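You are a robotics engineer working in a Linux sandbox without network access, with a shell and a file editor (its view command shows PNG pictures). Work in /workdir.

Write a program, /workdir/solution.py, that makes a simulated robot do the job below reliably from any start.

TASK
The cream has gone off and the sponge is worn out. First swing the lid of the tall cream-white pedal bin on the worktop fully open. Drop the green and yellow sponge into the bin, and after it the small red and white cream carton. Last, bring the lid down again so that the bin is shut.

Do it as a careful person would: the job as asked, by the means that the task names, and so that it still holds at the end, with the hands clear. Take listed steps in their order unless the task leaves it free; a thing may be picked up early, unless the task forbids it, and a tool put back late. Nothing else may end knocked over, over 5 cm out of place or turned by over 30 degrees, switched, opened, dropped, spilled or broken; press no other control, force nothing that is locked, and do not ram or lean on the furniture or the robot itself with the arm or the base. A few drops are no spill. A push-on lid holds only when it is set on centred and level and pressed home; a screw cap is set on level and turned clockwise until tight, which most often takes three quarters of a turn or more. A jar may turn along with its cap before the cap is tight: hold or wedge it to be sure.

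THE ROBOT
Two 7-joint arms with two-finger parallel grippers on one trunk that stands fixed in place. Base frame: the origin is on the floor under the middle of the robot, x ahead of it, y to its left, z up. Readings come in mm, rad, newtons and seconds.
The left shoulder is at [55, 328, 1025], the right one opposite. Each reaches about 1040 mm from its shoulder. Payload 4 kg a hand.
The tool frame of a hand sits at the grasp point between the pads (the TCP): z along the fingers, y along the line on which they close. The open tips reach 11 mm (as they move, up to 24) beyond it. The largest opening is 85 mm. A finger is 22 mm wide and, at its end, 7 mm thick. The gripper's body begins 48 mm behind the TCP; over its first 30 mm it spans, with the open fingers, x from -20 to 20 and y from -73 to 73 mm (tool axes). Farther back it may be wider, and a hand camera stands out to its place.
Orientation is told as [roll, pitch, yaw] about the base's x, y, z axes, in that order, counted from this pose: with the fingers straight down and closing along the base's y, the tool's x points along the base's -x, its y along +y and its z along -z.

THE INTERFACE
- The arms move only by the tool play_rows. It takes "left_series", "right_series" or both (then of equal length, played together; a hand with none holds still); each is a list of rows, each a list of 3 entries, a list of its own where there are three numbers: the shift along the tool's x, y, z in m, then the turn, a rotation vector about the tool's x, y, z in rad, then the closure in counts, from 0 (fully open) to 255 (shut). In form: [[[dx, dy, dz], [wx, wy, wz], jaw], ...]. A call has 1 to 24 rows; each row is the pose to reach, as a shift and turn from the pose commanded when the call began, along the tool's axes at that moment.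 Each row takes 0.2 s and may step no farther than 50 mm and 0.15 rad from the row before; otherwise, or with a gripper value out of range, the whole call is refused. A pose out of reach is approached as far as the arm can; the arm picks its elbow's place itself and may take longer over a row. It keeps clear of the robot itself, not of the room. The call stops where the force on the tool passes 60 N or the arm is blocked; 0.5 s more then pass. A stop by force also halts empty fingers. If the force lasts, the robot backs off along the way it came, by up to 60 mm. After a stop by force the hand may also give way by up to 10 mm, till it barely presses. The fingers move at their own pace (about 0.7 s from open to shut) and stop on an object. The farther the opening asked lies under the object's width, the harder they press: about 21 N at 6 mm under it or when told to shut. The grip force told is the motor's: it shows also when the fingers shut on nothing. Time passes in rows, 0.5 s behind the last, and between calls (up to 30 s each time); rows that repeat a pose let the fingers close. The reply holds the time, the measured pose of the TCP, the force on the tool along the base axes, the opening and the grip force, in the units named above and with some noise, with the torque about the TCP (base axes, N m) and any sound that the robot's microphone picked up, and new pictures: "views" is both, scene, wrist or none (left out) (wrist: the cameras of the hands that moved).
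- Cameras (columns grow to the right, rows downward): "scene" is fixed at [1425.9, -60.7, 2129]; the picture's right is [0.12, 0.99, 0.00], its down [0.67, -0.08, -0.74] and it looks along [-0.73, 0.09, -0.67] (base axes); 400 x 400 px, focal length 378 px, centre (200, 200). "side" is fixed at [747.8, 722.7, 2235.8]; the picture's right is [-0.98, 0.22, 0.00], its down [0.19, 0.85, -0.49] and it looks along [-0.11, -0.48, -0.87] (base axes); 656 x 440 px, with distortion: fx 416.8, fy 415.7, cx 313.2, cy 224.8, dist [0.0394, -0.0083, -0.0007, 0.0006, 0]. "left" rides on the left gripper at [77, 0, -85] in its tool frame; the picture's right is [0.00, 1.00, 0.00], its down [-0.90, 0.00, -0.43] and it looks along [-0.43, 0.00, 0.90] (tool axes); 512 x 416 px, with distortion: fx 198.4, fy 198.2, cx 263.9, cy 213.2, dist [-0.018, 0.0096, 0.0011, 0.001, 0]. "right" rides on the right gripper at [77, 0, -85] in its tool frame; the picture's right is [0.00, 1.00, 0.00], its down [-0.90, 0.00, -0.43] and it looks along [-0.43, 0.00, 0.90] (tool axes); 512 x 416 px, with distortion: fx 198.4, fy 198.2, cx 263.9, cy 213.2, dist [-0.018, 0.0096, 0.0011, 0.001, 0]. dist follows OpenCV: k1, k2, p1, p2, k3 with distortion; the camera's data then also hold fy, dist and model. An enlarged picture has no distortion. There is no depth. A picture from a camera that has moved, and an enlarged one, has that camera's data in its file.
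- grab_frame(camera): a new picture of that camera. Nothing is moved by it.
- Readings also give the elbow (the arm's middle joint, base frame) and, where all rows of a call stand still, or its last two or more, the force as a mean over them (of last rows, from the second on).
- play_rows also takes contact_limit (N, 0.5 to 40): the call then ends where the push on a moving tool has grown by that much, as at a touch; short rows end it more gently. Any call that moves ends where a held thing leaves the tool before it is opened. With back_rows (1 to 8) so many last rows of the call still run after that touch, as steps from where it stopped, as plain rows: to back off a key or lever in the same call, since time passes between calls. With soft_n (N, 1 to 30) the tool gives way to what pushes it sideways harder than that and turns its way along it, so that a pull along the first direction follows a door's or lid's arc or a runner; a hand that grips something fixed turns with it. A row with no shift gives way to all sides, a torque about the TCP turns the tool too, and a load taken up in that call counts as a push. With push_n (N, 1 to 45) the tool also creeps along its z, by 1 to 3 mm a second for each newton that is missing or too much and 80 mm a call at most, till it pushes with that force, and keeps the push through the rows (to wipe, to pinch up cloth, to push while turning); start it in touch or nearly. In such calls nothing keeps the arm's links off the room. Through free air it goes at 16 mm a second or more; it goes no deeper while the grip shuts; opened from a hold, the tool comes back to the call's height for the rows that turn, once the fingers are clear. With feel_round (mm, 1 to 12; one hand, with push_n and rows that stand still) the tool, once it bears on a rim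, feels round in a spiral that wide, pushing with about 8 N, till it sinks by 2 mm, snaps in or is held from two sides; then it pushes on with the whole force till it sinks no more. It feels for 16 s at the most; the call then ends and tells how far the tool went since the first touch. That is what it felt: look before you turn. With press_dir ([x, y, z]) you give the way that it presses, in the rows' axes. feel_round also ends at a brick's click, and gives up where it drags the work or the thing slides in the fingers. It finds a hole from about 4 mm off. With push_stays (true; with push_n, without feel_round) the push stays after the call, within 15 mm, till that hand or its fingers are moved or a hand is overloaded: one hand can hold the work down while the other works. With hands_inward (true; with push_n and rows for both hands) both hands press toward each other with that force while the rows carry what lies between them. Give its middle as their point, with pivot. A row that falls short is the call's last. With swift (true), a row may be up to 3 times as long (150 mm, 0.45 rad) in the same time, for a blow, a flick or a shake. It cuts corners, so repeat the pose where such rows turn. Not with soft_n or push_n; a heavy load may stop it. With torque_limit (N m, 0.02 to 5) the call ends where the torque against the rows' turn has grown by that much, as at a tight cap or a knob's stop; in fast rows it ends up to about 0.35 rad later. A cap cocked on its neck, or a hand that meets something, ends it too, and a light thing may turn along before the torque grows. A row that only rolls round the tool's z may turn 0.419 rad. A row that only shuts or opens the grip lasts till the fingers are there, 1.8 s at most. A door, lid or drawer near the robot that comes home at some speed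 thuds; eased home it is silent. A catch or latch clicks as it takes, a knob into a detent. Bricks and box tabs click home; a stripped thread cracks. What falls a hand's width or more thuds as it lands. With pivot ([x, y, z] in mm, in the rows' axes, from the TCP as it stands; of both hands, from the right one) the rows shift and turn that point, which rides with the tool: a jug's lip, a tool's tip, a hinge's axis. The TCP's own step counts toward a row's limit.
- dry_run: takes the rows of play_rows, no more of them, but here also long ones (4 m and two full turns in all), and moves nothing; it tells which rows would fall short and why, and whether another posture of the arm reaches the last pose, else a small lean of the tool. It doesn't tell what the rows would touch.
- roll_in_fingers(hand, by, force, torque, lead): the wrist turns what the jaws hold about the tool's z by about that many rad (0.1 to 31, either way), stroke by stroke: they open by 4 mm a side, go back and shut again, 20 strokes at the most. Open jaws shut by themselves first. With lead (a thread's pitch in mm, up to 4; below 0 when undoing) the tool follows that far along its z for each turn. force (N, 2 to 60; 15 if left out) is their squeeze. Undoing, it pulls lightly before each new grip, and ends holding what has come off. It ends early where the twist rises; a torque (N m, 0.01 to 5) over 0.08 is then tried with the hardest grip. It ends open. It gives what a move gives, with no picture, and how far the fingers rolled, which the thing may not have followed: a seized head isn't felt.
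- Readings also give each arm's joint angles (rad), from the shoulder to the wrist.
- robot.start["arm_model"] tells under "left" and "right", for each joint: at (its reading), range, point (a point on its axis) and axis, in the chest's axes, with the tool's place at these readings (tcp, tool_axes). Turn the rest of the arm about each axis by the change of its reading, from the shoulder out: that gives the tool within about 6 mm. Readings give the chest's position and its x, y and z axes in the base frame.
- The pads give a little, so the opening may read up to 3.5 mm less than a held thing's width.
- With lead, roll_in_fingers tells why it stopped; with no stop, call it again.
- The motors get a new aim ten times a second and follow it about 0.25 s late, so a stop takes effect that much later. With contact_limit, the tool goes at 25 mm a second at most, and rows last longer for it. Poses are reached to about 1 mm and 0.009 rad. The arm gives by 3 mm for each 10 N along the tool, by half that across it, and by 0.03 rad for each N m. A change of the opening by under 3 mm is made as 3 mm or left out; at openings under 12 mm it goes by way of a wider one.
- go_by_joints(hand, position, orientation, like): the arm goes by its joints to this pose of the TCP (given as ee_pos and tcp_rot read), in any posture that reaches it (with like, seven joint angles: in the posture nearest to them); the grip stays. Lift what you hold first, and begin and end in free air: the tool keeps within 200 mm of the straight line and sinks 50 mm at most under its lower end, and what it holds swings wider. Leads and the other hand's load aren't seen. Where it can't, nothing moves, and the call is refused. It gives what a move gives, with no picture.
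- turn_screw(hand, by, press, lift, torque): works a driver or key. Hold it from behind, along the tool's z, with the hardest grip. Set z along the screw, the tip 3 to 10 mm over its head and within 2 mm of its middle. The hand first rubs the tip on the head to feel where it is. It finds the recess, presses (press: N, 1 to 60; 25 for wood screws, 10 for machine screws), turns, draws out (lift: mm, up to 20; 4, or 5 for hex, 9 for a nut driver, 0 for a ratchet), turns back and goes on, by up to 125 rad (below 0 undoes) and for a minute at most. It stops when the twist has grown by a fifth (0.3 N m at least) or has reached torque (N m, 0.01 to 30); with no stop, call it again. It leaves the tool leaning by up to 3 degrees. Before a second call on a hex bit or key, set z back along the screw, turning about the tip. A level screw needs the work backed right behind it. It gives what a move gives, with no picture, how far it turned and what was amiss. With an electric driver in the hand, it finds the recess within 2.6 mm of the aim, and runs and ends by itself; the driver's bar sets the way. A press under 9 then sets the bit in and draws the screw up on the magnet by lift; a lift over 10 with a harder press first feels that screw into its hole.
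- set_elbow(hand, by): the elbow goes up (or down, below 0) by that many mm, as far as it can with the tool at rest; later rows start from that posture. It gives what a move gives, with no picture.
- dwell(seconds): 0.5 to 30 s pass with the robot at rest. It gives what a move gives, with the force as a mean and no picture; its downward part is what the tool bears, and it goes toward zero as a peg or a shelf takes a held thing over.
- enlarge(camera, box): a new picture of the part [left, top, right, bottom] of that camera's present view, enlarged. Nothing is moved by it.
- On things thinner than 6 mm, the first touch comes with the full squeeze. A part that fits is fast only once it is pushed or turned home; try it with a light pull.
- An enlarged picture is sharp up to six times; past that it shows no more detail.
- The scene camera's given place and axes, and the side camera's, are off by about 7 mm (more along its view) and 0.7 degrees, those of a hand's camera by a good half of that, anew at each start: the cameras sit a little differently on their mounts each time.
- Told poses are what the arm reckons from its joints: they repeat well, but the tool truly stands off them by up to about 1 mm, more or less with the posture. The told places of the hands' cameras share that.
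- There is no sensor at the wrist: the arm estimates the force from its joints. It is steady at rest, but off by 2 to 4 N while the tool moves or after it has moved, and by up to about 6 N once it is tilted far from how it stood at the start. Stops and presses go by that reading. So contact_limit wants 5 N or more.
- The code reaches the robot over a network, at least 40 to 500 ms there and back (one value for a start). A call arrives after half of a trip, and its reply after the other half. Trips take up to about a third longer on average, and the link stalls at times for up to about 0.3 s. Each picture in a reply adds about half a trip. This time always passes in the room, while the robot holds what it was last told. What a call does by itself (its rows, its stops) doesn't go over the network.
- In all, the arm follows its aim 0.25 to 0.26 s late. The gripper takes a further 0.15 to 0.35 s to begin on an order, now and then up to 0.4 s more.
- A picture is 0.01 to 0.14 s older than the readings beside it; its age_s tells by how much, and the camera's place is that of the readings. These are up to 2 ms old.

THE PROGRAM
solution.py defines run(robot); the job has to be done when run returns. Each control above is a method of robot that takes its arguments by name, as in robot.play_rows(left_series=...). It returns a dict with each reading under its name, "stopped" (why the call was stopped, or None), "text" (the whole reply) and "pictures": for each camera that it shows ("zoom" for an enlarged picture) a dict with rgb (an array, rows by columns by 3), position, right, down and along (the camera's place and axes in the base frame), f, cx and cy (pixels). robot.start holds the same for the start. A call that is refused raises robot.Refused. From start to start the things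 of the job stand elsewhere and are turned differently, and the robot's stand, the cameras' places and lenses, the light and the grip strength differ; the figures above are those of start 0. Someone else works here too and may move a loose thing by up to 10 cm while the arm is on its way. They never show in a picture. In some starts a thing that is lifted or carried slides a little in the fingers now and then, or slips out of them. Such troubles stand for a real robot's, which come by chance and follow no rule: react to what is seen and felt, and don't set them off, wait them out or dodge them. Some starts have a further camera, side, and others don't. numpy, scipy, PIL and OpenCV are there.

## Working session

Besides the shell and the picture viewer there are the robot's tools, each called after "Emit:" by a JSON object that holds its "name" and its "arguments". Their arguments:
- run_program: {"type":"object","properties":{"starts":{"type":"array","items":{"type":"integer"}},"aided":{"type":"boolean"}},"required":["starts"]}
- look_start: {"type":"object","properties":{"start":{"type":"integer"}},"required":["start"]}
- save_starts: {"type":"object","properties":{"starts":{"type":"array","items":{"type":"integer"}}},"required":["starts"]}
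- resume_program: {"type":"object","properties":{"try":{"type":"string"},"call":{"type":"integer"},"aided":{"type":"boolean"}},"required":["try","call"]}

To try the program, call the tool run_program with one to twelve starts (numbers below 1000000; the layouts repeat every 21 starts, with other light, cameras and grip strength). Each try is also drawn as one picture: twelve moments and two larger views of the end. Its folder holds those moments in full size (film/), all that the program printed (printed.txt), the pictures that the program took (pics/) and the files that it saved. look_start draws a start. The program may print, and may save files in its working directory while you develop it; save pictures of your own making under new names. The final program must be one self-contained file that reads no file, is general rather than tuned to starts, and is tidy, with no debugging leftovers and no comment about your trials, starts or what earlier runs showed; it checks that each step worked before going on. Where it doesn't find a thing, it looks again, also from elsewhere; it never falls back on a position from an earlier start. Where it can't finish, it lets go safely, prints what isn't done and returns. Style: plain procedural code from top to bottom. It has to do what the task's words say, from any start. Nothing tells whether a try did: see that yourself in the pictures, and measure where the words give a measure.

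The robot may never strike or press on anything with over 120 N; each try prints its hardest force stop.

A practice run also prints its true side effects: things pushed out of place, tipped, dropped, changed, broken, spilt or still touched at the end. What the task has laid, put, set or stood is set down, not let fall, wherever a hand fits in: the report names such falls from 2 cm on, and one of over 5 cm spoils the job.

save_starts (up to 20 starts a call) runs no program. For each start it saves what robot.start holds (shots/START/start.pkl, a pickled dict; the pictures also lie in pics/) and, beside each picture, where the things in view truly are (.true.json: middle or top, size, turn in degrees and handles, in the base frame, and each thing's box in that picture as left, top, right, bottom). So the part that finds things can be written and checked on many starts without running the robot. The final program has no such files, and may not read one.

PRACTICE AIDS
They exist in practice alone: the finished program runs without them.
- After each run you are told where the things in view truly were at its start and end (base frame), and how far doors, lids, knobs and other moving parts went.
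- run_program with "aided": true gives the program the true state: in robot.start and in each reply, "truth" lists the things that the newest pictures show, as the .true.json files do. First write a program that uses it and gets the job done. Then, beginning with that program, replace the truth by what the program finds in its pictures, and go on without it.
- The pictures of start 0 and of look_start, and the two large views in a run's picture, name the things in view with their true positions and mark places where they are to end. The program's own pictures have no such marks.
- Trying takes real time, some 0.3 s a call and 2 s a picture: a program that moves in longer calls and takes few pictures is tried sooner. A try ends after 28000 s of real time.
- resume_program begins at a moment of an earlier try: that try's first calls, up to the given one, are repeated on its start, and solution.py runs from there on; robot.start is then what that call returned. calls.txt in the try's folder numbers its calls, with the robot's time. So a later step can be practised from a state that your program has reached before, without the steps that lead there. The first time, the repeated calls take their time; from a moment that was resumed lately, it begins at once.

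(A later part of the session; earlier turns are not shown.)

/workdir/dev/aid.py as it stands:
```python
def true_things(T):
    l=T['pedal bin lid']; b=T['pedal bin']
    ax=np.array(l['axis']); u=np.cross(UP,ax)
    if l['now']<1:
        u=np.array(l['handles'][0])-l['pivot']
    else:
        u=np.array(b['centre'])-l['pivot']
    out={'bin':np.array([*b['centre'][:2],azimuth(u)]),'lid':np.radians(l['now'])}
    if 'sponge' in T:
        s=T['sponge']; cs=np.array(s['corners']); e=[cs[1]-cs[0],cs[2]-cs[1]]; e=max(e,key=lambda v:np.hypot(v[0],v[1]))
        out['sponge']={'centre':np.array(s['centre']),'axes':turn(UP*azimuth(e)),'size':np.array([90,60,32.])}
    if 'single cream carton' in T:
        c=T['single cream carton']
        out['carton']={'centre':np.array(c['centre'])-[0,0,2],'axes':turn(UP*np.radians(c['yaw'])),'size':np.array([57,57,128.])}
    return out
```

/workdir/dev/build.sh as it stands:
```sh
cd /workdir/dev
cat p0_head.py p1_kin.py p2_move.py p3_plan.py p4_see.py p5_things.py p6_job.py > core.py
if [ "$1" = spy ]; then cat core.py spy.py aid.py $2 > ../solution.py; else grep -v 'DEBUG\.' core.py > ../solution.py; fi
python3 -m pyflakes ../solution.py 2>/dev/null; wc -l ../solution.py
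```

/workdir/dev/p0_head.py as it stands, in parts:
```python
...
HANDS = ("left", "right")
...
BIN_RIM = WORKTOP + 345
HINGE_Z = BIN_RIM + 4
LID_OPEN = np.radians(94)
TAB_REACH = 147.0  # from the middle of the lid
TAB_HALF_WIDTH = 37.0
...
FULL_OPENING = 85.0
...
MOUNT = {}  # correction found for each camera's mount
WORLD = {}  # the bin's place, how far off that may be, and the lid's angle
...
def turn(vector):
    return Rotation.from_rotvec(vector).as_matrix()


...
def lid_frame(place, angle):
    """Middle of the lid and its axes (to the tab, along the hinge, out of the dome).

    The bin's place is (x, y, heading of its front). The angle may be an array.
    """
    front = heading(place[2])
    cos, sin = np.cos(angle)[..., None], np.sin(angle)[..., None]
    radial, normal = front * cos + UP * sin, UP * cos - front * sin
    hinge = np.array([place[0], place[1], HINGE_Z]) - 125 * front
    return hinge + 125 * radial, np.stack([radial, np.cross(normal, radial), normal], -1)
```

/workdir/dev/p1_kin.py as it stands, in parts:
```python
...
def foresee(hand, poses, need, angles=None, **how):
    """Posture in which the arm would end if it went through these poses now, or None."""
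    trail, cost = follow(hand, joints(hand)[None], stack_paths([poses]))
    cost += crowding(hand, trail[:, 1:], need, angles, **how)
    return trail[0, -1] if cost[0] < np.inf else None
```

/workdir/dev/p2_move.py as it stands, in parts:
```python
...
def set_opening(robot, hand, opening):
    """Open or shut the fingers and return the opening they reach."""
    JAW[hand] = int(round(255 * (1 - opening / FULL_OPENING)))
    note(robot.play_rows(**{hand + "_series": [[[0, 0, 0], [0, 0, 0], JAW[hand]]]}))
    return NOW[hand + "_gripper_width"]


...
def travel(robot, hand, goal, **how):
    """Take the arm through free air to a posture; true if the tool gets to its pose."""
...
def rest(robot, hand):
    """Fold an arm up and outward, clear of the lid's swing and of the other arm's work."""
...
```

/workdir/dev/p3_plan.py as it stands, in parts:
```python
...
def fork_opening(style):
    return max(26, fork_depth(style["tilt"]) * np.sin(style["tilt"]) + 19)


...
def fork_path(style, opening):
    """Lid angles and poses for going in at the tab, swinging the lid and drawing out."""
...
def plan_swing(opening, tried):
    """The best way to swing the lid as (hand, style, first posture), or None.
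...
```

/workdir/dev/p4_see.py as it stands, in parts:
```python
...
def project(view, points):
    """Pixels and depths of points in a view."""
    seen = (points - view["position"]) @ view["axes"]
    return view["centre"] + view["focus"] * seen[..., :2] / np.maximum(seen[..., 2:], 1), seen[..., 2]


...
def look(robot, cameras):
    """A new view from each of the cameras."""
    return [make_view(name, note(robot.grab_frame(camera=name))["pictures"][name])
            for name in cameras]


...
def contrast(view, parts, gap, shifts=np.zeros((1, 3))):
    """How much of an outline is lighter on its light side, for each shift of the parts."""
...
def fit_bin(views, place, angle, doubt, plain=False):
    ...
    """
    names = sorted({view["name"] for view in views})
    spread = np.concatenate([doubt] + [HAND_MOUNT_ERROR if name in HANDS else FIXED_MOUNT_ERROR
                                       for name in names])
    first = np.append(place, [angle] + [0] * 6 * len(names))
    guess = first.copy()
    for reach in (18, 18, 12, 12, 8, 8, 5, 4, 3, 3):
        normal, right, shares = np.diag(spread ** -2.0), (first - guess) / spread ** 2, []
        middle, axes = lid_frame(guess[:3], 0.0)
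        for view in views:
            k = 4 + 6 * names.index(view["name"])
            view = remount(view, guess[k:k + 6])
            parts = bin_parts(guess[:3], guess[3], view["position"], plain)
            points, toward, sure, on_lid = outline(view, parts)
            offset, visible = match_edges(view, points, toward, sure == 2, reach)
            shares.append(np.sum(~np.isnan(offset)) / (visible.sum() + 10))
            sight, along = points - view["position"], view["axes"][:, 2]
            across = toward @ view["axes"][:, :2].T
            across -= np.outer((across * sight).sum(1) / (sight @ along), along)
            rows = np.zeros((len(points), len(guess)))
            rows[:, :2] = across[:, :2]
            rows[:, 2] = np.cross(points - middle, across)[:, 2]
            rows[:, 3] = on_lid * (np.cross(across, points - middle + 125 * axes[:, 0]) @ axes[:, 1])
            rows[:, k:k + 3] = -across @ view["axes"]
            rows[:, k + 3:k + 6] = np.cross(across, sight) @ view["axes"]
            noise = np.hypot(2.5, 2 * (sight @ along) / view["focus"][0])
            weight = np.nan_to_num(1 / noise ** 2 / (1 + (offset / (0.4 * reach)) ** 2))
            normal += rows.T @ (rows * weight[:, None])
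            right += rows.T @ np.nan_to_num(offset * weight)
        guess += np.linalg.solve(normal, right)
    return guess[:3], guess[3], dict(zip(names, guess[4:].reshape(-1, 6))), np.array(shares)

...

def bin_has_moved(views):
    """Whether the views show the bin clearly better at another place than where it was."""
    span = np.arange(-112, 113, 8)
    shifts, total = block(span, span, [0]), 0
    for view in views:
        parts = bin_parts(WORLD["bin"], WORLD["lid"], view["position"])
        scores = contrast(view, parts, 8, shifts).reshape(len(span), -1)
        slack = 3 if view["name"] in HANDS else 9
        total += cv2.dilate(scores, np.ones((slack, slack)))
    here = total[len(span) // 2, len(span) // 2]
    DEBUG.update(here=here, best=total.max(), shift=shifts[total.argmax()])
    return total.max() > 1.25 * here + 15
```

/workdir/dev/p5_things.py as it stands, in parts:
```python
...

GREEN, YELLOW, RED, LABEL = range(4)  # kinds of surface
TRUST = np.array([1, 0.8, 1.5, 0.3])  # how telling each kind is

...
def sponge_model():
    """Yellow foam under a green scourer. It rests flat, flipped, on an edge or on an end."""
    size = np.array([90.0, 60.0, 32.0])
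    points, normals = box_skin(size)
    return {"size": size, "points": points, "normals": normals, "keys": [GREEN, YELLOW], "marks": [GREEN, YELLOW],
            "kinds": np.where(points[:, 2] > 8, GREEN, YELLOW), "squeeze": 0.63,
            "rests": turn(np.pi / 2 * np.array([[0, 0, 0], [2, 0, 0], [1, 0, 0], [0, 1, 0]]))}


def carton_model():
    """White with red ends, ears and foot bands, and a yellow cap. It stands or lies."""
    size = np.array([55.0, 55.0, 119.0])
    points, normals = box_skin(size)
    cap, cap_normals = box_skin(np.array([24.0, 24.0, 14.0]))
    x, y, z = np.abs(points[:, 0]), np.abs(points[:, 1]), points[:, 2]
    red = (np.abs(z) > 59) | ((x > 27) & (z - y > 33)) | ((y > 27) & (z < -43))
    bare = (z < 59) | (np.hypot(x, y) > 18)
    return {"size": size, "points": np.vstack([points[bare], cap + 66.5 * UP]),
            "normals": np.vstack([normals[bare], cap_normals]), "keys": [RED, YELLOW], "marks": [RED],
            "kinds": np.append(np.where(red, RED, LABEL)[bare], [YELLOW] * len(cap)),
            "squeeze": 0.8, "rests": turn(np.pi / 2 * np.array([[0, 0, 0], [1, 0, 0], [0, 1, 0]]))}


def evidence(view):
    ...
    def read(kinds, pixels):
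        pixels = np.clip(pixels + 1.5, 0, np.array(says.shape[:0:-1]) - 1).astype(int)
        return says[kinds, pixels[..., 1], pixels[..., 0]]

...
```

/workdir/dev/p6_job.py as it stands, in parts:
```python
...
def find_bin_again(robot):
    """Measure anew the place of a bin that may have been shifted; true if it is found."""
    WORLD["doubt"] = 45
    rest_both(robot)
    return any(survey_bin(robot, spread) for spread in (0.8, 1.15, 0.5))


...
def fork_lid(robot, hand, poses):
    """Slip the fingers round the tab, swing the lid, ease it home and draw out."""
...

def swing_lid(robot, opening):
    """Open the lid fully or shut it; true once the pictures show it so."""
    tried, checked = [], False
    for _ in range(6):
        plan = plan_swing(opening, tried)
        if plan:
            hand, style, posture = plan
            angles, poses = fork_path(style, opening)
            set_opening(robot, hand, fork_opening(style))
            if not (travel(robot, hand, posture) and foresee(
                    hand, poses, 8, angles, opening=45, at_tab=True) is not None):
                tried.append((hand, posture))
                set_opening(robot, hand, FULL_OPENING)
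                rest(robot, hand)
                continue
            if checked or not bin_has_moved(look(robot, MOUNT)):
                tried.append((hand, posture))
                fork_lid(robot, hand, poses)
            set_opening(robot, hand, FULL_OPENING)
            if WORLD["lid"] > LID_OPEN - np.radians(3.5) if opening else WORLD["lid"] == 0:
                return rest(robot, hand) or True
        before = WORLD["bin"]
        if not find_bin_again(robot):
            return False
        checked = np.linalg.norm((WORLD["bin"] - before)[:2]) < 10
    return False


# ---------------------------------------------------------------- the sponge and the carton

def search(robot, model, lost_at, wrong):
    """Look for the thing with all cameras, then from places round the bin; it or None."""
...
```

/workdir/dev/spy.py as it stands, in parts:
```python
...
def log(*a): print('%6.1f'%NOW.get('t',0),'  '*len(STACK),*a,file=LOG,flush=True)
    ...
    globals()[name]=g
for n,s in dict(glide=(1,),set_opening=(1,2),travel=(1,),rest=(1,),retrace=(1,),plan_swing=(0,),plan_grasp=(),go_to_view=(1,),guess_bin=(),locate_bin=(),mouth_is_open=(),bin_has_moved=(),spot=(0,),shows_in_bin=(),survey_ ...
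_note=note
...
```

```bash
cd /workdir/dev && cp -r . /tmp/dev_backup_$(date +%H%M) 2>/dev/null; python3 - <<'EOF'
import re
def sub(f,a,b):
    s=open(f).read(); assert s.count(a)==1,(f,a,s.count(a)); open(f,'w').write(s.replace(a,b))
sub('p4_see.py','''def bin_has_moved(views):
    """Whether the views show the bin clearly better at another place than where it was."""
    span = np.arange(-112, 113, 8)
''','''def bin_has_moved(views, step=8):
    """Whether the views show the bin clearly better at another place than where it was."""
    span = step * np.arange(-14, 15)
''')
sub('p4_see.py','contrast(view, parts, 8, shifts).reshape','contrast(view, parts, step, shifts).reshape')
sub('p4_see.py','''    return view["centre"] + view["focus"] * seen[..., :2] / np.maximum(seen[..., 2:], 1), seen[..., 2]
''','''    pixels = view["centre"] + view["focus"] * seen[..., :2] / np.maximum(seen[..., 2:], 1)
    return pixels, seen[..., 2]
''')
sub('p4_see.py','''            rows[:, 3] = on_lid * (np.cross(across, points - middle + 125 * axes[:, 0]) @ axes[:, 1])
''','''            rows[:, 3] = on_lid * (np.cross(across, points - hinge) @ axes[:, 1])
''')
sub('p4_see.py','''        middle, axes = lid_frame(guess[:3], 0.0)
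        for view in views:
''','''        middle, axes = lid_frame(guess[:3], 0.0)
        hinge = middle - HINGE_OFFSET * axes[:, 0]
        for view in views:
''')
sub('p0_head.py','''HINGE_Z = BIN_RIM + 4
''','''HINGE_Z = BIN_RIM + 4
HINGE_OFFSET = 125.0  # behind the bin's axis
''')
sub('p0_head.py','''HINGE_Z]) - 125 * front
    return hinge + 125 * radial,''','''HINGE_Z]) - HINGE_OFFSET * front
    return hinge + HINGE_OFFSET * radial,''')
sub('p5_things.py','''    return {"size": size, "points": points, "normals": normals, "keys": [GREEN, YELLOW], "marks": [GREEN, YELLOW],
            "kinds": np.where(points[:, 2] > 8, GREEN, YELLOW), "squeeze": 0.63,
''','''    return {"size": size, "points": points, "normals": normals,
            "kinds": np.where(points[:, 2] > 8, GREEN, YELLOW),
            "keys": [GREEN, YELLOW], "marks": [GREEN, YELLOW], "squeeze": 0.63,
''')
sub('p5_things.py','''            "normals": np.vstack([normals[bare], cap_normals]), "keys": [RED, YELLOW], "marks": [RED],
            "kinds": np.append(np.where(red, RED, LABEL)[bare], [YELLOW] * len(cap)),
            "squeeze": 0.8, "rests": turn(np.pi / 2 * np.array([[0, 0, 0], [1, 0, 0], [0, 1, 0]]))}
''','''            "normals": np.vstack([normals[bare], cap_normals]),
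            "kinds": np.append(np.where(red, RED, LABEL)[bare], [YELLOW] * len(cap)),
            "keys": [RED, YELLOW], "marks": [RED], "squeeze": 0.8,
            "rests": turn(np.pi / 2 * np.array([[0, 0, 0], [1, 0, 0], [0, 1, 0]]))}
''')
sub('p5_things.py','''GREEN, YELLOW, RED, LABEL = range(4)  # kinds of surface
''','''# A thing's model holds its size, points on its skin with their normals and kinds of surface,
# the colours to seek it by (keys) and to tell it by in the bin (marks), the share of its width
# that the fingers are told to close to (squeeze) and its turn on each face it may rest on.

GREEN, YELLOW, RED, LABEL = range(4)  # kinds of surface
''')
s=open('p6_job.py').read()
a=s.index('def swing_lid'); b=s.index('# ---------------------------------------------------------------- the sponge and the carton')
s=s[:a]+'''def bin_is_in_place(robot):
    """Whether new pictures show the bin where it was, the hands' ones to a finer measure."""
    views = look(robot, MOUNT)
    near = [view for view in views if view["name"] in HANDS]
    return not (bin_has_moved(views) or bin_has_moved(near, step=4))


def swing_lid(robot, opening):
    """Open the lid fully or shut it; true once the pictures show it so."""
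    tried, confirmed = [], False
    for _ in range(6):
        plan = plan_swing(opening, tried)
        if plan:
            hand, style, posture = plan
            angles, poses = fork_path(style, opening)
            set_opening(robot, hand, fork_opening(style))
            ready = travel(robot, hand, posture) and foresee(
                hand, poses, 8, angles, opening=45, at_tab=True) is not None
            if not ready:
                tried.append((hand, posture))
            elif confirmed or bin_is_in_place(robot):
                tried.append((hand, posture))
                fork_lid(robot, hand, poses)
            set_opening(robot, hand, FULL_OPENING)
            if lid_is_home(opening):
                return True
            if not ready:
                rest(robot, hand)
                continue
        before = WORLD["bin"]
        if not find_bin_again(robot):
            return False
        confirmed = np.linalg.norm((WORLD["bin"] - before)[:2]) < 10
    return False


'''+s[b:]
open('p6_job.py','w').write(s)
EOF
awk 'length>100{print FILENAME": "FNR": "length}' p?_*.py
```

```text
(no output)
```

```bash
cd /workdir/dev && python3 - <<'EOF'
s=open('p6_job.py').read()
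a=s.index('def swing_lid'); b=s.index('# ---------------------------------------------------------------- the sponge and the carton')
s=s[:a]+'''def lid_is_swung(opening):
    """Whether the lid was last measured fully open, or shut."""
    return WORLD["lid"] > LID_OPEN - np.radians(3.5) if opening else WORLD["lid"] == 0


def swing_lid(robot, opening):
    """Open the lid fully or shut it; true once the pictures show it so."""
    tried, confirmed = [], False
    for _ in range(6):
        plan = plan_swing(opening, tried)
        if plan:
            hand, style, posture = plan
            angles, poses = fork_path(style, opening)
            set_opening(robot, hand, fork_opening(style))
            arrived = travel(robot, hand, posture)
            if not arrived or foresee(hand, poses, 8, angles, opening=45, at_tab=True) is None:
                tried.append((hand, posture))
            elif confirmed or bin_is_in_place(robot):
                tried.append((hand, posture))
                fork_lid(robot, hand, poses)
            set_opening(robot, hand, FULL_OPENING)
            if lid_is_swung(opening):
                return True
        before = WORLD["bin"]
        if not find_bin_again(robot):
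            return False
        confirmed = np.linalg.norm((WORLD["bin"] - before)[:2]) < 10
    return False


'''+s[b:]
open('p6_job.py','w').write(s)
EOF
sed -i 's/bin_has_moved=(),/bin_has_moved=(),bin_is_in_place=(),/' spy.py
cat > lg.py <<'EOF'
# short digest of run logs: only what is unusual
import sys,re,glob,os
for r in sorted(sum((glob.glob('/workdir/runs/'+p) for p in sys.argv[1:]),[]),key=lambda r:(r.split('_')[0],int(r.split('start')[-1]))):
    f=r+'/log.txt'
    if not os.path.exists(f): print(r,'no log'); continue
    L=open(f).read().split('\n'); odd=[]; st={}
    def add(k,v): st.setdefault(k,[]).append(v)
    for l in L:
        w=l.split()
        if len(w)<3: continue
        n=w[1]
        if n=='locate_bin':
            m=re.search(r'margin:([\d.-]+) shares:\[([^\]]*)\]',l); import numpy as np
            add('mg',int(float(m[1]))); add('sh',round(float(np.median([float(x) for x in m[2].split()])),2))
        if n=='survey_bin':
            m=re.search(r'TABERR \[([^\]]*)\]',l)
            if m: add('tab','/'.join(str(int(float(x))) for x in m[1].split()))
        if n=='bin_has_moved':
            m=re.search(r'here:([\d.-]+) best:([\d.-]+)',l); add('mv',float(m[2])/(float(m[1])+12))
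        if n=='measure_lid': add('lid',re.search(r' lid ([\d.-]+)',l)[1])
        if n=='shows_in_bin': add('in',int(float(re.search(r'area:([\d.]+)',l)[1])))
        if n=='spot' and '<' in l: add('sp',re.search(r'sh([\d.]+)',l)[1][1:] if 'sh1.00' not in l else '1')
        if n=='close_in':
            m=re.search(r'ERR \[([^\]]*)\]',l)
            if m: add('err','/'.join(str(int(float(x))) for x in m[1].split()))
        if n in('plan_swing','plan_grasp'): add('pl',n[5]+(re.search(r'-> \[?(\w)',l)[1]))
        bad=('-> False' in l and n not in('bin_has_moved','mouth_is_open')) or ('-> None' in l and n not in('measure_lid','fork_lid')) or (n=='bin_has_moved' and '-> True' in l) or (n=='close_in' and 'False]' in l) or n=='retrace'
        if bad: odd.append(re.sub(r' +',' ',l)[:150])
    st['mv']=['%.2f'%max(st.get('mv',[0]))]
    print(os.path.basename(r),'t',L[-2].split()[0],' '.join('%s=%s'%(k,','.join(map(str,v))) for k,v in st.items()))
    for l in odd[:int(os.environ.get('N',8))]: print('    ',l)
    if len(odd)>int(os.environ.get('N',8)): print('     ... %d odd lines'%len(odd))
EOF
python3 lg.py '011_*'; bash build.sh spy
```

```text
011_start0 t 297.1 mg=65,340 sh=0.7,0.63 tab=-2/-1/0,0/2/5 pl=sl,gl,gr,sl mv=0.99 lid=94.7,0.0 sp=.87,1,1,.80,.89,.95 err=4/1,-3/-1 in=5972,0
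      181.6 shows_in_bin -> False {area:0.00} cpu0
      185.5 go_to_view [left right] -> None cpu0
      185.5 look_into_bin -> False cpu0
      185.5 spot [scene right left side] -> None cpu2
      192.4 spot [right] -> None cpu1
      198.2 spot [left] -> None cpu0
      208.2 spot [right] -> None cpu1
      219.7 spot [right] -> None cpu0
     ... 11 odd lines
011_start3 t 329.1 mg=54,336 sh=0.72,0.66 tab=2/1/0,0/2/2 pl=sl,gl,gl,sl mv=1.01 lid=94.5,0.0 sp=.85,.94,.96,.72,.86,.82 err=1/1,4/-2 in=0,7321,4684
      39.4 travel left -> False cpu2
      152.6 shows_in_bin -> False {area:0.00} cpu0
1565 ../solution.py
```

Emit:
{"name": "run_program", "arguments": {"starts": [42,43,44,45,46,47,48,49,50,51,52,53], "aided": true}}

```text
start 42: the program ran to its end; ended at 298 s after 128 calls; force stops 0; side effects: none; picture: runs/012_start42/film.png
truly, at the start (base frame, mm): pedal bin lid middle [777.0, 37.0, 1263.0], turned to -0.0 degrees (shut 0.0, open 94.0); sponge middle [663.0, 557.0, 916.0]; pedal bin middle [777.0, 38.0, 1072.0], turned 6.0 degrees; single cream carton middle [682.0, -447.0, 966.0], turned 4.0 degrees; lid middle [682.0, -447.0, 1031.0], turned 4.0 degrees
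truly, at the end (base frame, mm): pedal bin lid middle [777.0, 37.0, 1263.0], turned to -0.0 degrees (shut 0.0, open 94.0); pedal bin middle [777.0, 38.0, 1072.0], turned 6.0 degrees
truly, parts that move: pedal bin lid turns from 0 (shut) to 94 (open) degrees: -0 at the start, -0 to 94 on the way, -0 at the end; pedal turns from 0 (shut) to 6 (open) degrees: -0 at the start, -0 to -0 on the way, -0 at the end; top left drawer unit drawer slides from 0 (shut) to 475 (open) mm: 0 at the start, 0 to 0 on the way, 0 at the end; hob power key slides from 0 (shut) to 2 (open) mm: -0 at the start, -0 to -0 on the way, -0 at the end; second left drawer unit drawer slides from 0 (shut) to 475 (open) mm: 0 at the start, 0 to 0 on the way, 0 at the end; middle ring key slides from 0 (shut) to 2 (open) mm: -0 at the start, -0 to -0 on the way, -0 at the end; right ring key slides from 0 (shut) to 2 (open) mm: -0 at the start, -0 to -0 on the way, -0 at the end; hob minus key slides from 0 (shut) to 2 (open) mm: -0 at the start, -0 to -0 on the way, -0 at the end
The job is done.

start 43: the program ran to its end; ended at 235 s after 122 calls; force stops 0; side effects: none; picture: runs/012_start43/film.png
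truly, at the start (base frame, mm): pedal bin lid middle [709.0, -145.0, 1263.0], turned to -0.0 degrees (shut 0.0, open 94.0); sponge middle [439.0, 258.0, 916.0]; pedal bin middle [710.0, -145.0, 1072.0], turned -94.0 degrees; single cream carton middle [414.0, -497.0, 966.0], turned -7.0 degrees; lid middle [414.0, -497.0, 1031.0], turned -7.0 degrees; pedal middle [560.0, -135.0, 939.0], turned to -0.0 degrees (shut 0.0, open 6.0); top left drawer unit drawer middle [627.0, 330.0, 779.0], slid to 0.0 (shut 0.0, open 475.0); teaspoon middle [675.0, 120.0, 907.0], turned -96.0 degrees; medium steel bowl middle [771.0, -432.0, 952.0], turned -90.0 degrees
truly, at the end (base frame, mm): pedal bin lid middle [709.0, -146.0, 1263.0], turned to -0.0 degrees (shut 0.0, open 94.0); pedal bin middle [710.0, -146.0, 1072.0], turned -94.0 degrees
truly, parts that move: pedal bin lid turns from 0 (shut) to 94 (open) degrees: -0 at the start, -0 to 94 on the way, -0 at the end; pedal turns from 0 (shut) to 6 (open) degrees: -0 at the start, -0 to -0 on the way, -0 at the end; top left drawer unit drawer slides from 0 (shut) to 475 (open) mm: 0 at the start, 0 to 0 on the way, 0 at the end; back left ring key slides from 0 (shut) to 2 (open) mm: -0 at the start, -0 to -0 on the way, -0 at the end; front left ring key slides from 0 (shut) to 2 (open) mm: -0 at the start, -0 to -0 on the way, -0 at the end; hob power key slides from 0 (shut) to 2 (open) mm: -0 at the start, -0 to -0 on the way, -0 at the end; middle ring key slides from 0 (shut) to 2 (open) mm: -0 at the start, -0 to -0 on the way, -0 at the end; right ring key slides from 0 (shut) to 2 (open) mm: -0 at the start, -0 to -0 on the way, -0 at the end
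The job is done.

start 44: the program ran to its end; ended at 237 s after 123 calls; force stops 0; side effects: none; picture: runs/012_start44/film.png
truly, at the start (base frame, mm): pedal bin lid middle [602.0, -27.0, 1263.0], turned to -0.0 degrees (shut 0.0, open 94.0); sponge middle [576.0, 290.0, 916.0]; pedal bin middle [602.0, -28.0, 1072.0], turned -179.0 degrees; single cream carton middle [547.0, -307.0, 966.0], turned 153.0 degrees; lid middle [547.0, -307.0, 1031.0], turned 153.0 degrees; pedal middle [600.0, 122.0, 939.0], turned to -0.0 degrees (shut 0.0, open 6.0)
truly, at the end (base frame, mm): pedal bin lid middle [602.0, -27.0, 1263.0], turned to -0.0 degrees (shut 0.0, open 94.0); pedal bin middle [602.0, -28.0, 1072.0], turned -179.0 degrees
truly, parts that move: pedal bin lid turns from 0 (shut) to 94 (open) degrees: -0 at the start, -0 to 94 on the way, -0 at the end; pedal turns from 0 (shut) to 6 (open) degrees: -0 at the start, -0 to -0 on the way, -0 at the end; top left drawer unit drawer slides from 0 (shut) to 475 (open) mm: 0 at the start, 0 to 0 on the way, 0 at the end; hob power key slides from 0 (shut) to 2 (open) mm: -0 at the start, -0 to -0 on the way, -0 at the end; back left ring key slides from 0 (shut) to 2 (open) mm: -0 at the start, -0 to -0 on the way, -0 at the end; front left ring key slides from 0 (shut) to 2 (open) mm: -0 at the start, -0 to -0 on the way, -0 at the end; second left drawer unit drawer slides from 0 (shut) to 475 (open) mm: 0 at the start, 0 to 0 on the way, 0 at the end; middle ring key slides from 0 (shut) to 2 (open) mm: -0 at the start, -0 to -0 on the way, -0 at the end
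The job is done.

start 45: the program ran to its end; ended at 343 s after 160 calls; force stops 0; side effects: none; picture: runs/012_start45/film.png
truly, at the start (base frame, mm): pedal bin lid middle [466.0, 516.0, 1263.0], turned to -0.0 degrees (shut 0.0, open 94.0); sponge middle [122.0, 757.0, 916.0]; pedal bin middle [465.0, 516.0, 1072.0], turned 50.0 degrees; single cream carton middle [750.0, 286.0, 966.0], turned -55.0 degrees; pedal middle [579.0, 419.0, 939.0], turned to -0.0 degrees (shut 0.0, open 6.0); lid middle [750.0, 286.0, 1031.0], turned -55.0 degrees
truly, at the end (base frame, mm): pedal bin lid middle [466.0, 515.0, 1263.0], turned to -0.0 degrees (shut 0.0, open 94.0); pedal bin middle [465.0, 516.0, 1072.0], turned 49.0 degrees
truly, parts that move: pedal bin lid turns from 0 (shut) to 94 (open) degrees: -0 at the start, -0 to 94 on the way, -0 at the end; pedal turns from 0 (shut) to 6 (open) degrees: -0 at the start, -0 to -0 on the way, -0 at the end; top left drawer unit drawer slides from 0 (shut) to 475 (open) mm: 0 at the start, 0 to 0 on the way, 0 at the end; hob power key slides from 0 (shut) to 2 (open) mm: -0 at the start, -0 to -0 on the way, -0 at the end; back left ring key slides from 0 (shut) to 2 (open) mm: -0 at the start, -0 to -0 on the way, -0 at the end; front left ring key slides from 0 (shut) to 2 (open) mm: -0 at the start, -0 to -0 on the way, -0 at the end; middle ring key slides from 0 (shut) to 2 (open) mm: -0 at the start, -0 to -0 on the way, -0 at the end; second left drawer unit drawer slides from 0 (shut) to 475 (open) mm: 0 at the start, 0 to 0 on the way, 0 at the end
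The job is done.

start 46: the program ran to its end; ended at 269 s after 121 calls; force stops 0; side effects: none; picture: runs/012_start46/film.png
truly, at the start (base frame, mm): pedal bin lid middle [688.0, 24.0, 1263.0], turned to -0.0 degrees (shut 0.0, open 94.0); sponge middle [593.0, 315.0, 916.0]; pedal bin middle [688.0, 25.0, 1072.0], turned -2.0 degrees; single cream carton middle [502.0, -435.0, 966.0], turned 22.0 degrees; lid middle [502.0, -435.0, 1031.0], turned 21.0 degrees; pedal middle [683.0, -125.0, 939.0], turned to -0.0 degrees (shut 0.0, open 6.0); teaspoon middle [725.0, 270.0, 907.0], turned -96.0 degrees
truly, at the end (base frame, mm): pedal bin lid middle [688.0, 24.0, 1263.0], turned to -0.0 degrees (shut 0.0, open 94.0); pedal bin middle [688.0, 25.0, 1072.0], turned -2.0 degrees
truly, parts that move: pedal bin lid turns from 0 (shut) to 94 (open) degrees: -0 at the start, -0 to 94 on the way, -0 at the end; pedal turns from 0 (shut) to 6 (open) degrees: -0 at the start, -0 to -0 on the way, -0 at the end; top left drawer unit drawer slides from 0 (shut) to 475 (open) mm: 0 at the start, 0 to 0 on the way, 0 at the end; right ring key slides from 0 (shut) to 2 (open) mm: -0 at the start, -0 to -0 on the way, -0 at the end; middle ring key slides from 0 (shut) to 2 (open) mm: -0 at the start, -0 to -0 on the way, -0 at the end; front left ring key slides from 0 (shut) to 2 (open) mm: -0 at the start, -0 to -0 on the way, -0 at the end; hob minus key slides from 0 (shut) to 2 (open) mm: -0 at the start, -0 to -0 on the way, -0 at the end; back left ring key slides from 0 (shut) to 2 (open) mm: -0 at the start, -0 to -0 on the way, -0 at the end
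The job is done.

start 47: the program ran to its end; ended at 261 s after 116 calls; force stops 0; side effects: none; picture: runs/012_start47/film.png
truly, at the start (base frame, mm): pedal bin lid middle [681.0, 25.0, 1263.0], turned to -0.0 degrees (shut 0.0, open 94.0); sponge middle [646.0, 305.0, 916.0]; pedal bin middle [681.0, 24.0, 1072.0], turned -179.0 degrees; single cream carton middle [610.0, -329.0, 966.0], turned -75.0 degrees; lid middle [610.0, -329.0, 1031.0], turned -75.0 degrees; pedal middle [679.0, 174.0, 939.0], turned to -0.0 degrees (shut 0.0, open 6.0)
truly, at the end (base frame, mm): pedal bin lid middle [681.0, 25.0, 1263.0], turned to -0.0 degrees (shut 0.0, open 94.0); pedal bin middle [681.0, 24.0, 1072.0], turned -179.0 degrees
truly, parts that move: pedal bin lid turns from 0 (shut) to 94 (open) degrees: -0 at the start, -0 to 94 on the way, -0 at the end; pedal turns from 0 (shut) to 6 (open) degrees: -0 at the start, -0 to -0 on the way, -0 at the end; top left drawer unit drawer slides from 0 (shut) to 475 (open) mm: 0 at the start, 0 to 0 on the way, 0 at the end; right ring key slides from 0 (shut) to 2 (open) mm: -0 at the start, -0 to -0 on the way, -0 at the end; hob minus key slides from 0 (shut) to 2 (open) mm: -0 at the start, -0 to -0 on the way, -0 at the end; middle ring key slides from 0 (shut) to 2 (open) mm: -0 at the start, -0 to -0 on the way, -0 at the end; hob plus key slides from 0 (shut) to 2 (open) mm: -0 at the start, -0 to -0 on the way, -0 at the end; second left drawer unit drawer slides from 0 (shut) to 475 (open) mm: 0 at the start, 0 to 0 on the way, 0 at the end
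The job is done.

start 48: the program ran to its end; ended at 241 s after 117 calls; force stops 0; side effects: none; picture: runs/012_start48/film.png
truly, at the start (base frame, mm): pedal bin lid middle [657.0, 60.0, 1263.0], turned to -0.0 degrees (shut 0.0, open 94.0); sponge middle [700.0, 576.0, 916.0]; pedal bin middle [657.0, 59.0, 1072.0], turned -170.0 degrees; single cream carton middle [683.0, -244.0, 966.0], turned -97.0 degrees; lid middle [683.0, -244.0, 1031.0], turned -97.0 degrees; pedal middle [630.0, 207.0, 939.0], turned to -0.0 degrees (shut 0.0, open 6.0)
truly, at the end (base frame, mm): pedal bin lid middle [656.0, 60.0, 1263.0], turned to -0.0 degrees (shut 0.0, open 94.0); sponge middle [675.0, 141.0, 971.0]; pedal bin middle [656.0, 59.0, 1072.0], turned -170.0 degrees
truly, parts that move: pedal bin lid turns from 0 (shut) to 94 (open) degrees: -0 at the start, -0 to 94 on the way, -0 at the end; pedal turns from 0 (shut) to 6 (open) degrees: -0 at the start, -0 to -0 on the way, -0 at the end; top left drawer unit drawer slides from 0 (shut) to 475 (open) mm: 0 at the start, 0 to 0 on the way, 0 at the end; hob power key slides from 0 (shut) to 2 (open) mm: -0 at the start, -0 to -0 on the way, -0 at the end; back left ring key slides from 0 (shut) to 2 (open) mm: -0 at the start, -0 to -0 on the way, -0 at the end; front left ring key slides from 0 (shut) to 2 (open) mm: -0 at the start, -0 to -0 on the way, -0 at the end; middle ring key slides from 0 (shut) to 2 (open) mm: -0 at the start, -0 to -0 on the way, -0 at the end; right ring key slides from 0 (shut) to 2 (open) mm: -0 at the start, -0 to -0 on the way, -0 at the end
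The job is done.

start 49: the program ran to its end; ended at 277 s after 119 calls; force stops 0; side effects: none; picture: runs/012_start49/film.png
truly, at the start (base frame, mm): pedal bin lid middle [725.0, 63.0, 1263.0], turned to -0.0 degrees (shut 0.0, open 94.0); sponge middle [648.0, 508.0, 916.0]; pedal bin middle [725.0, 62.0, 1072.0], turned 171.0 degrees; single cream carton middle [531.0, -271.0, 966.0], turned -6.0 degrees; lid middle [531.0, -271.0, 1031.0], turned -6.0 degrees; pedal middle [748.0, 210.0, 939.0], turned to -0.0 degrees (shut 0.0, open 6.0)
truly, at the end (base frame, mm): pedal bin lid middle [724.0, 63.0, 1263.0], turned to -0.0 degrees (shut 0.0, open 94.0); pedal bin middle [724.0, 62.0, 1072.0], turned 171.0 degrees
truly, parts that move: pedal bin lid turns from 0 (shut) to 94 (open) degrees: -0 at the start, -0 to 94 on the way, -0 at the end; pedal turns from 0 (shut) to 6 (open) degrees: -0 at the start, -0 to -0 on the way, -0 at the end; hob minus key slides from 0 (shut) to 2 (open) mm: -0 at the start, -0 to -0 on the way, -0 at the end; right ring key slides from 0 (shut) to 2 (open) mm: -0 at the start, -0 to -0 on the way, -0 at the end; hob plus key slides from 0 (shut) to 2 (open) mm: -0 at the start, -0 to -0 on the way, -0 at the end; middle ring key slides from 0 (shut) to 2 (open) mm: -0 at the start, -0 to -0 on the way, -0 at the end; front left ring key slides from 0 (shut) to 2 (open) mm: -0 at the start, -0 to -0 on the way, -0 at the end; back left ring key slides from 0 (shut) to 2 (open) mm: -0 at the start, -0 to -0 on the way, -0 at the end
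The job is done.

start 50: the program ran to its end; ended at 263 s after 126 calls; force stops 0; side effects: none; picture: runs/012_start50/film.png
truly, at the start (base frame, mm): pedal bin lid middle [495.0, 561.0, 1263.0], turned to -0.0 degrees (shut 0.0, open 94.0); sponge middle [130.0, 554.0, 916.0]; pedal bin middle [496.0, 562.0, 1072.0], turned -43.0 degrees; single cream carton middle [704.0, 101.0, 966.0], turned 79.0 degrees; teaspoon middle [286.0, 739.0, 907.0], turned -51.0 degrees; wooden spoon middle [297.0, 820.0, 908.0], turned -41.0 degrees; pedal middle [393.0, 453.0, 939.0], turned to -0.0 degrees (shut 0.0, open 6.0); right ring key middle [402.0, 890.0, 903.0], slid to -0.0 (shut 0.0, open 2.0); middle ring key middle [374.0, 919.0, 903.0], slid to -0.0 (shut 0.0, open 2.0); hob minus key middle [445.0, 848.0, 903.0], slid to -0.0 (shut 0.0, open 2.0); front left ring key middle [346.0, 947.0, 903.0], slid to -0.0 (shut 0.0, open 2.0); hob plus key middle [473.0, 820.0, 903.0], slid to -0.0 (shut 0.0, open 2.0); back left ring key middle [317.0, 975.0, 903.0], slid to -0.0 (shut 0.0, open 2.0); hob power key middle [275.0, 1018.0, 903.0], slid to -0.0 (shut 0.0, open 2.0)
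truly, at the end (base frame, mm): pedal bin lid middle [495.0, 562.0, 1263.0], turned to -0.0 degrees (shut 0.0, open 94.0); pedal bin middle [496.0, 562.0, 1072.0], turned -43.0 degrees; pedal middle [393.0, 453.0, 939.0], turned to -0.0 degrees (shut 0.0, open 6.0)
truly, parts that move: pedal bin lid turns from 0 (shut) to 94 (open) degrees: -0 at the start, -0 to 94 on the way, -0 at the end; pedal turns from 0 (shut) to 6 (open) degrees: -0 at the start, -0 to -0 on the way, -0 at the end; right ring key slides from 0 (shut) to 2 (open) mm: -0 at the start, -0 to -0 on the way, -0 at the end; middle ring key slides from 0 (shut) to 2 (open) mm: -0 at the start, -0 to -0 on the way, -0 at the end; hob minus key slides from 0 (shut) to 2 (open) mm: -0 at the start, -0 to -0 on the way, -0 at the end; front left ring key slides from 0 (shut) to 2 (open) mm: -0 at the start, -0 to -0 on the way, -0 at the end; hob plus key slides from 0 (shut) to 2 (open) mm: -0 at the start, -0 to -0 on the way, -0 at the end; back left ring key slides from 0 (shut) to 2 (open) mm: -0 at the start, -0 to -0 on the way, -0 at the end
The job is done.

start 51: the program ran to its end; ended at 356 s after 163 calls; force stops 0; side effects: none; picture: runs/012_start51/film.png
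truly, at the start (base frame, mm): pedal bin lid middle [572.0, -472.0, 1263.0], turned to -0.0 degrees (shut 0.0, open 94.0); sponge middle [768.0, -147.0, 916.0]; pedal bin middle [573.0, -472.0, 1072.0], turned -129.0 degrees; single cream carton middle [296.0, -536.0, 966.0], turned -132.0 degrees; lid middle [296.0, -536.0, 1031.0], turned -132.0 degrees; medium steel bowl middle [452.0, -780.0, 952.0], turned -135.0 degrees; vanilla batter middle [450.0, -784.0, 916.0]; pedal middle [457.0, -377.0, 939.0], turned to -0.0 degrees (shut 0.0, open 6.0)
truly, at the end (base frame, mm): pedal bin lid middle [572.0, -472.0, 1263.0], turned to -0.0 degrees (shut 0.0, open 94.0); pedal bin middle [572.0, -472.0, 1072.0], turned -129.0 degrees; pedal middle [457.0, -377.0, 939.0], turned to -0.0 degrees (shut 0.0, open 6.0)
truly, parts that move: pedal bin lid turns from 0 (shut) to 94 (open) degrees: -0 at the start, -0 to 94 on the way, -0 at the end; pedal turns from 0 (shut) to 6 (open) degrees: -0 at the start, -0 to -0 on the way, -0 at the end; top left drawer unit drawer slides from 0 (shut) to 475 (open) mm: 0 at the start, 0 to 0 on the way, 0 at the end; front left ring key slides from 0 (shut) to 2 (open) mm: -0 at the start, -0 to -0 on the way, -0 at the end; middle ring key slides from 0 (shut) to 2 (open) mm: -0 at the start, -0 to -0 on the way, -0 at the end; back left ring key slides from 0 (shut) to 2 (open) mm: -0 at the start, -0 to -0 on the way, -0 at the end; right ring key slides from 0 (shut) to 2 (open) mm: -0 at the start, -0 to -0 on the way, -0 at the end; hob power key slides from 0 (shut) to 2 (open) mm: -0 at the start, -0 to -0 on the way, -0 at the end
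The job is done.

start 52: the program ran to its end; ended at 261 s after 119 calls; force stops 0; side effects: none; picture: runs/012_start52/film.png
truly, at the start (base frame, mm): pedal bin lid middle [650.0, 41.0, 1263.0], turned to -0.0 degrees (shut 0.0, open 94.0); sponge middle [603.0, 375.0, 916.0]; pedal bin middle [650.0, 40.0, 1072.0], turned -180.0 degrees; single cream carton middle [466.0, -102.0, 966.0], turned 167.0 degrees; lid middle [466.0, -102.0, 1031.0], turned 167.0 degrees; pedal middle [650.0, 190.0, 939.0], turned to -0.0 degrees (shut 0.0, open 6.0); teaspoon middle [725.0, 320.0, 907.0], turned -96.0 degrees
truly, at the end (base frame, mm): pedal bin lid middle [649.0, 41.0, 1263.0], turned to -0.0 degrees (shut 0.0, open 94.0); pedal bin middle [649.0, 40.0, 1072.0], turned -180.0 degrees
truly, parts that move: pedal bin lid turns from 0 (shut) to 94 (open) degrees: -0 at the start, -0 to 94 on the way, -0 at the end; pedal turns from 0 (shut) to 6 (open) degrees: -0 at the start, -0 to -0 on the way, -0 at the end; top left drawer unit drawer slides from 0 (shut) to 475 (open) mm: 0 at the start, 0 to 0 on the way, 0 at the end; middle ring key slides from 0 (shut) to 2 (open) mm: -0 at the start, -0 to -0 on the way, -0 at the end; right ring key slides from 0 (shut) to 2 (open) mm: -0 at the start, -0 to -0 on the way, -0 at the end; front left ring key slides from 0 (shut) to 2 (open) mm: -0 at the start, -0 to -0 on the way, -0 at the end; back left ring key slides from 0 (shut) to 2 (open) mm: -0 at the start, -0 to -0 on the way, -0 at the end; hob minus key slides from 0 (shut) to 2 (open) mm: -0 at the start, -0 to -0 on the way, -0 at the end
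The job is done.

start 53: the program ran to its end; ended at 259 s after 128 calls; force stops 0; side effects: none; picture: runs/012_start53/film.png
truly, at the start (base frame, mm): pedal bin lid middle [630.0, 60.0, 1263.0], turned to -0.0 degrees (shut 0.0, open 94.0); sponge middle [557.0, 394.0, 916.0]; pedal bin middle [630.0, 61.0, 1072.0], turned 2.0 degrees; single cream carton middle [593.0, -366.0, 966.0], turned 132.0 degrees; lid middle [593.0, -366.0, 1031.0], turned 132.0 degrees; pedal middle [636.0, -89.0, 939.0], turned to -0.0 degrees (shut 0.0, open 6.0)
truly, at the end (base frame, mm): pedal bin lid middle [629.0, 60.0, 1263.0], turned to -0.0 degrees (shut 0.0, open 94.0); pedal bin middle [629.0, 61.0, 1072.0], turned 2.0 degrees
truly, parts that move: pedal bin lid turns from 0 (shut) to 94 (open) degrees: -0 at the start, -0 to 94 on the way, -0 at the end; pedal turns from 0 (shut) to 6 (open) degrees: -0 at the start, -0 to -0 on the way, -0 at the end; top left drawer unit drawer slides from 0 (shut) to 475 (open) mm: 0 at the start, 0 to 0 on the way, 0 at the end; second left drawer unit drawer slides from 0 (shut) to 475 (open) mm: 0 at the start, 0 to 0 on the way, 0 at the end; middle ring key slides from 0 (shut) to 2 (open) mm: -0 at the start, -0 to -0 on the way, -0 at the end; front left ring key slides from 0 (shut) to 2 (open) mm: -0 at the start, -0 to -0 on the way, -0 at the end; right ring key slides from 0 (shut) to 2 (open) mm: -0 at the start, -0 to -0 on the way, -0 at the end; back left ring key slides from 0 (shut) to 2 (open) mm: -0 at the start, -0 to -0 on the way, -0 at the end
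The job is done.
```

```bash
cd /workdir/dev; N=12 python3 lg.py '012_*'
```

```text
012_start42 t 287.5 mg=71,345 sh=0.74,0.65 tab=0/0/0,0/1/3 pl=sl,gl,gr,sl mv=0.99 lid=94.0,0.0 sp=.88,1,1,.85,.88,.97 err=2/-1,-2/-2 in=0,7999,390
      158.2 shows_in_bin -> False {area:0.00} cpu0
012_start43 t 221.9 mg=59,384 sh=0.71,0.51 tab=-1/1/0,0/6/14 pl=sr,gl,gr,sr mv=1.20 lid=94.5,0.0 sp=.95,.98,.99,.49,.85,.77 err=1/-1,-3/-1 in=0,8341,3046
      132.6 shows_in_bin -> False {area:0.00} cpu0
012_start44 t 224.9 mg=50,252 sh=0.77,0.58 tab=1/2/0,0/-1/4 pl=sr,gl,gr,sr mv=0.99 lid=94.8,0.0 sp=1,.97,.99,.88,.97,.91 err=0/3,-2/-3 in=3183,2423
012_start45 t 334.6 mg=51,326 sh=0.67,0.57 tab=2/-5/0,0/-1/2 pl=sl,gl,gl,sl mv=1.00 lid=93.9,0.0 sp=.83,.93,.95,.87,.68,.83 err=-1/2,-1/-3 in=0,4646,62,912
      132.9 shows_in_bin -> False {area:0.00} cpu0
      172.0 travel left -> False cpu2
      215.0 shows_in_bin -> False {area:62.32} cpu0
      231.0 travel left -> False cpu2
012_start46 t 259.4 mg=65,346 sh=0.79,0.7 tab=0/5/0,0/5/4 pl=sl,gl,gr,sl mv=0.99 lid=94.8,0.0 sp=.95,.97,.98,.79,.81,.94 err=-4/4,2/-2 in=0,8038,0,898
      141.9 shows_in_bin -> False {area:0.00} cpu0
      193.0 shows_in_bin -> False {area:0.00} cpu0
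012_start47 t 251.0 mg=44,318 sh=0.72,0.63 tab=4/-2/0,0/-4/-1 pl=sr,gl,gr,sr mv=0.99 lid=95.0,0.0 sp=1,1,1,.90,.98,.86 err=5/-2,2/3 in=8720,9803
012_start48 t 227.7 mg=61,254 sh=0.74,0.67 tab=-1/0/0,0/-1/5 pl=sr,gl,gr,sr mv=0.99 lid=94.7,0.0 sp=.85,.96,1,.83,.99,.96 err=-3/4,-3/-1 in=7637,2463
012_start49 t 266.6 mg=67,318 sh=0.72,0.68 tab=0/3/0,0/5/3 pl=sl,gl,gr,sl mv=0.99 lid=94.9,0.0 sp=.89,1,1,.75,.90,.97 err=2/-1,-3/5 in=9736,23,2765
      182.7 shows_in_bin -> False {area:23.34} cpu0
012_start50 t 249.5 mg=58,341 sh=0.76,0.49 tab=2/0/0,0/2/10 pl=sl,gl,gl,sl mv=1.01 lid=94.2,0.0 sp=.94,.99,.99,.76,.77,.83 err=-2/1,-2/-2 in=3360,1332
012_start51 t 343.5 mg=51,461,389,424 sh=0.74,0.52,0.43,0.56 tab=0/1/0,0/1/6,0/1/6,0/0/7 pl=sr,gr,gr,sr,sr mv=0.99 lid=94.4,0.0 sp=.95,.98,1,.82,.92,.80 err=-2/-5,-4/1 in=10846,0,0
      169.5 shows_in_bin -> False {area:0.00} cpu0
      173.9 shows_in_bin -> False {area:0.00} cpu0
      173.9 look_into_bin -> False cpu0
      176.0 spot [scene right left side] -> None cpu1
      182.7 spot [right] -> None cpu0
      191.2 spot [left] -> None cpu0
      201.4 spot [left] -> None cpu1
      210.1 spot [right] -> None cpu0
      222.5 spot [right] -> None cpu1
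      232.0 search -> None cpu8
      232.0 pick_up -> None cpu8
      288.1 locate_bin -> None {margin:389.30 shares:[0.22 0.16 0.65 0.72] fit:[[ 576.06 -477.28 2.44] 1.65]} cpu4
     ... 13 odd lines
012_start52 t 247.8 mg=55,301 sh=0.72,0.64 tab=2/-2/0,0/-4/0 pl=sr,gl,gr,sr mv=0.99 lid=94.8,0.0 sp=.96,1,1,.60,.82,.83 err=4/2,0/3 in=8213,0,2988
      172.5 shows_in_bin -> False {area:0.00} cpu0
012_start53 t 250.2 mg=57,384 sh=0.72,0.57 tab=-6/-3/0,0/-2/10 pl=sl,gl,gr,gr,sl mv=0.99 lid=93.6,0.0 sp=.86,.97,.98,.89,.97,.94,.89,.97,.92 err=-4/3,-3/3,-2/2 in=8873,957
      158.7 glide right -> False [ 591. -363. 1051.] F[1.0, 0.3, -0.4] w44.5/0.2 stopped in row 4 (right hand): the held thing left the tool; the commanded
      158.7 carry_over_bin -> False cpu0
```

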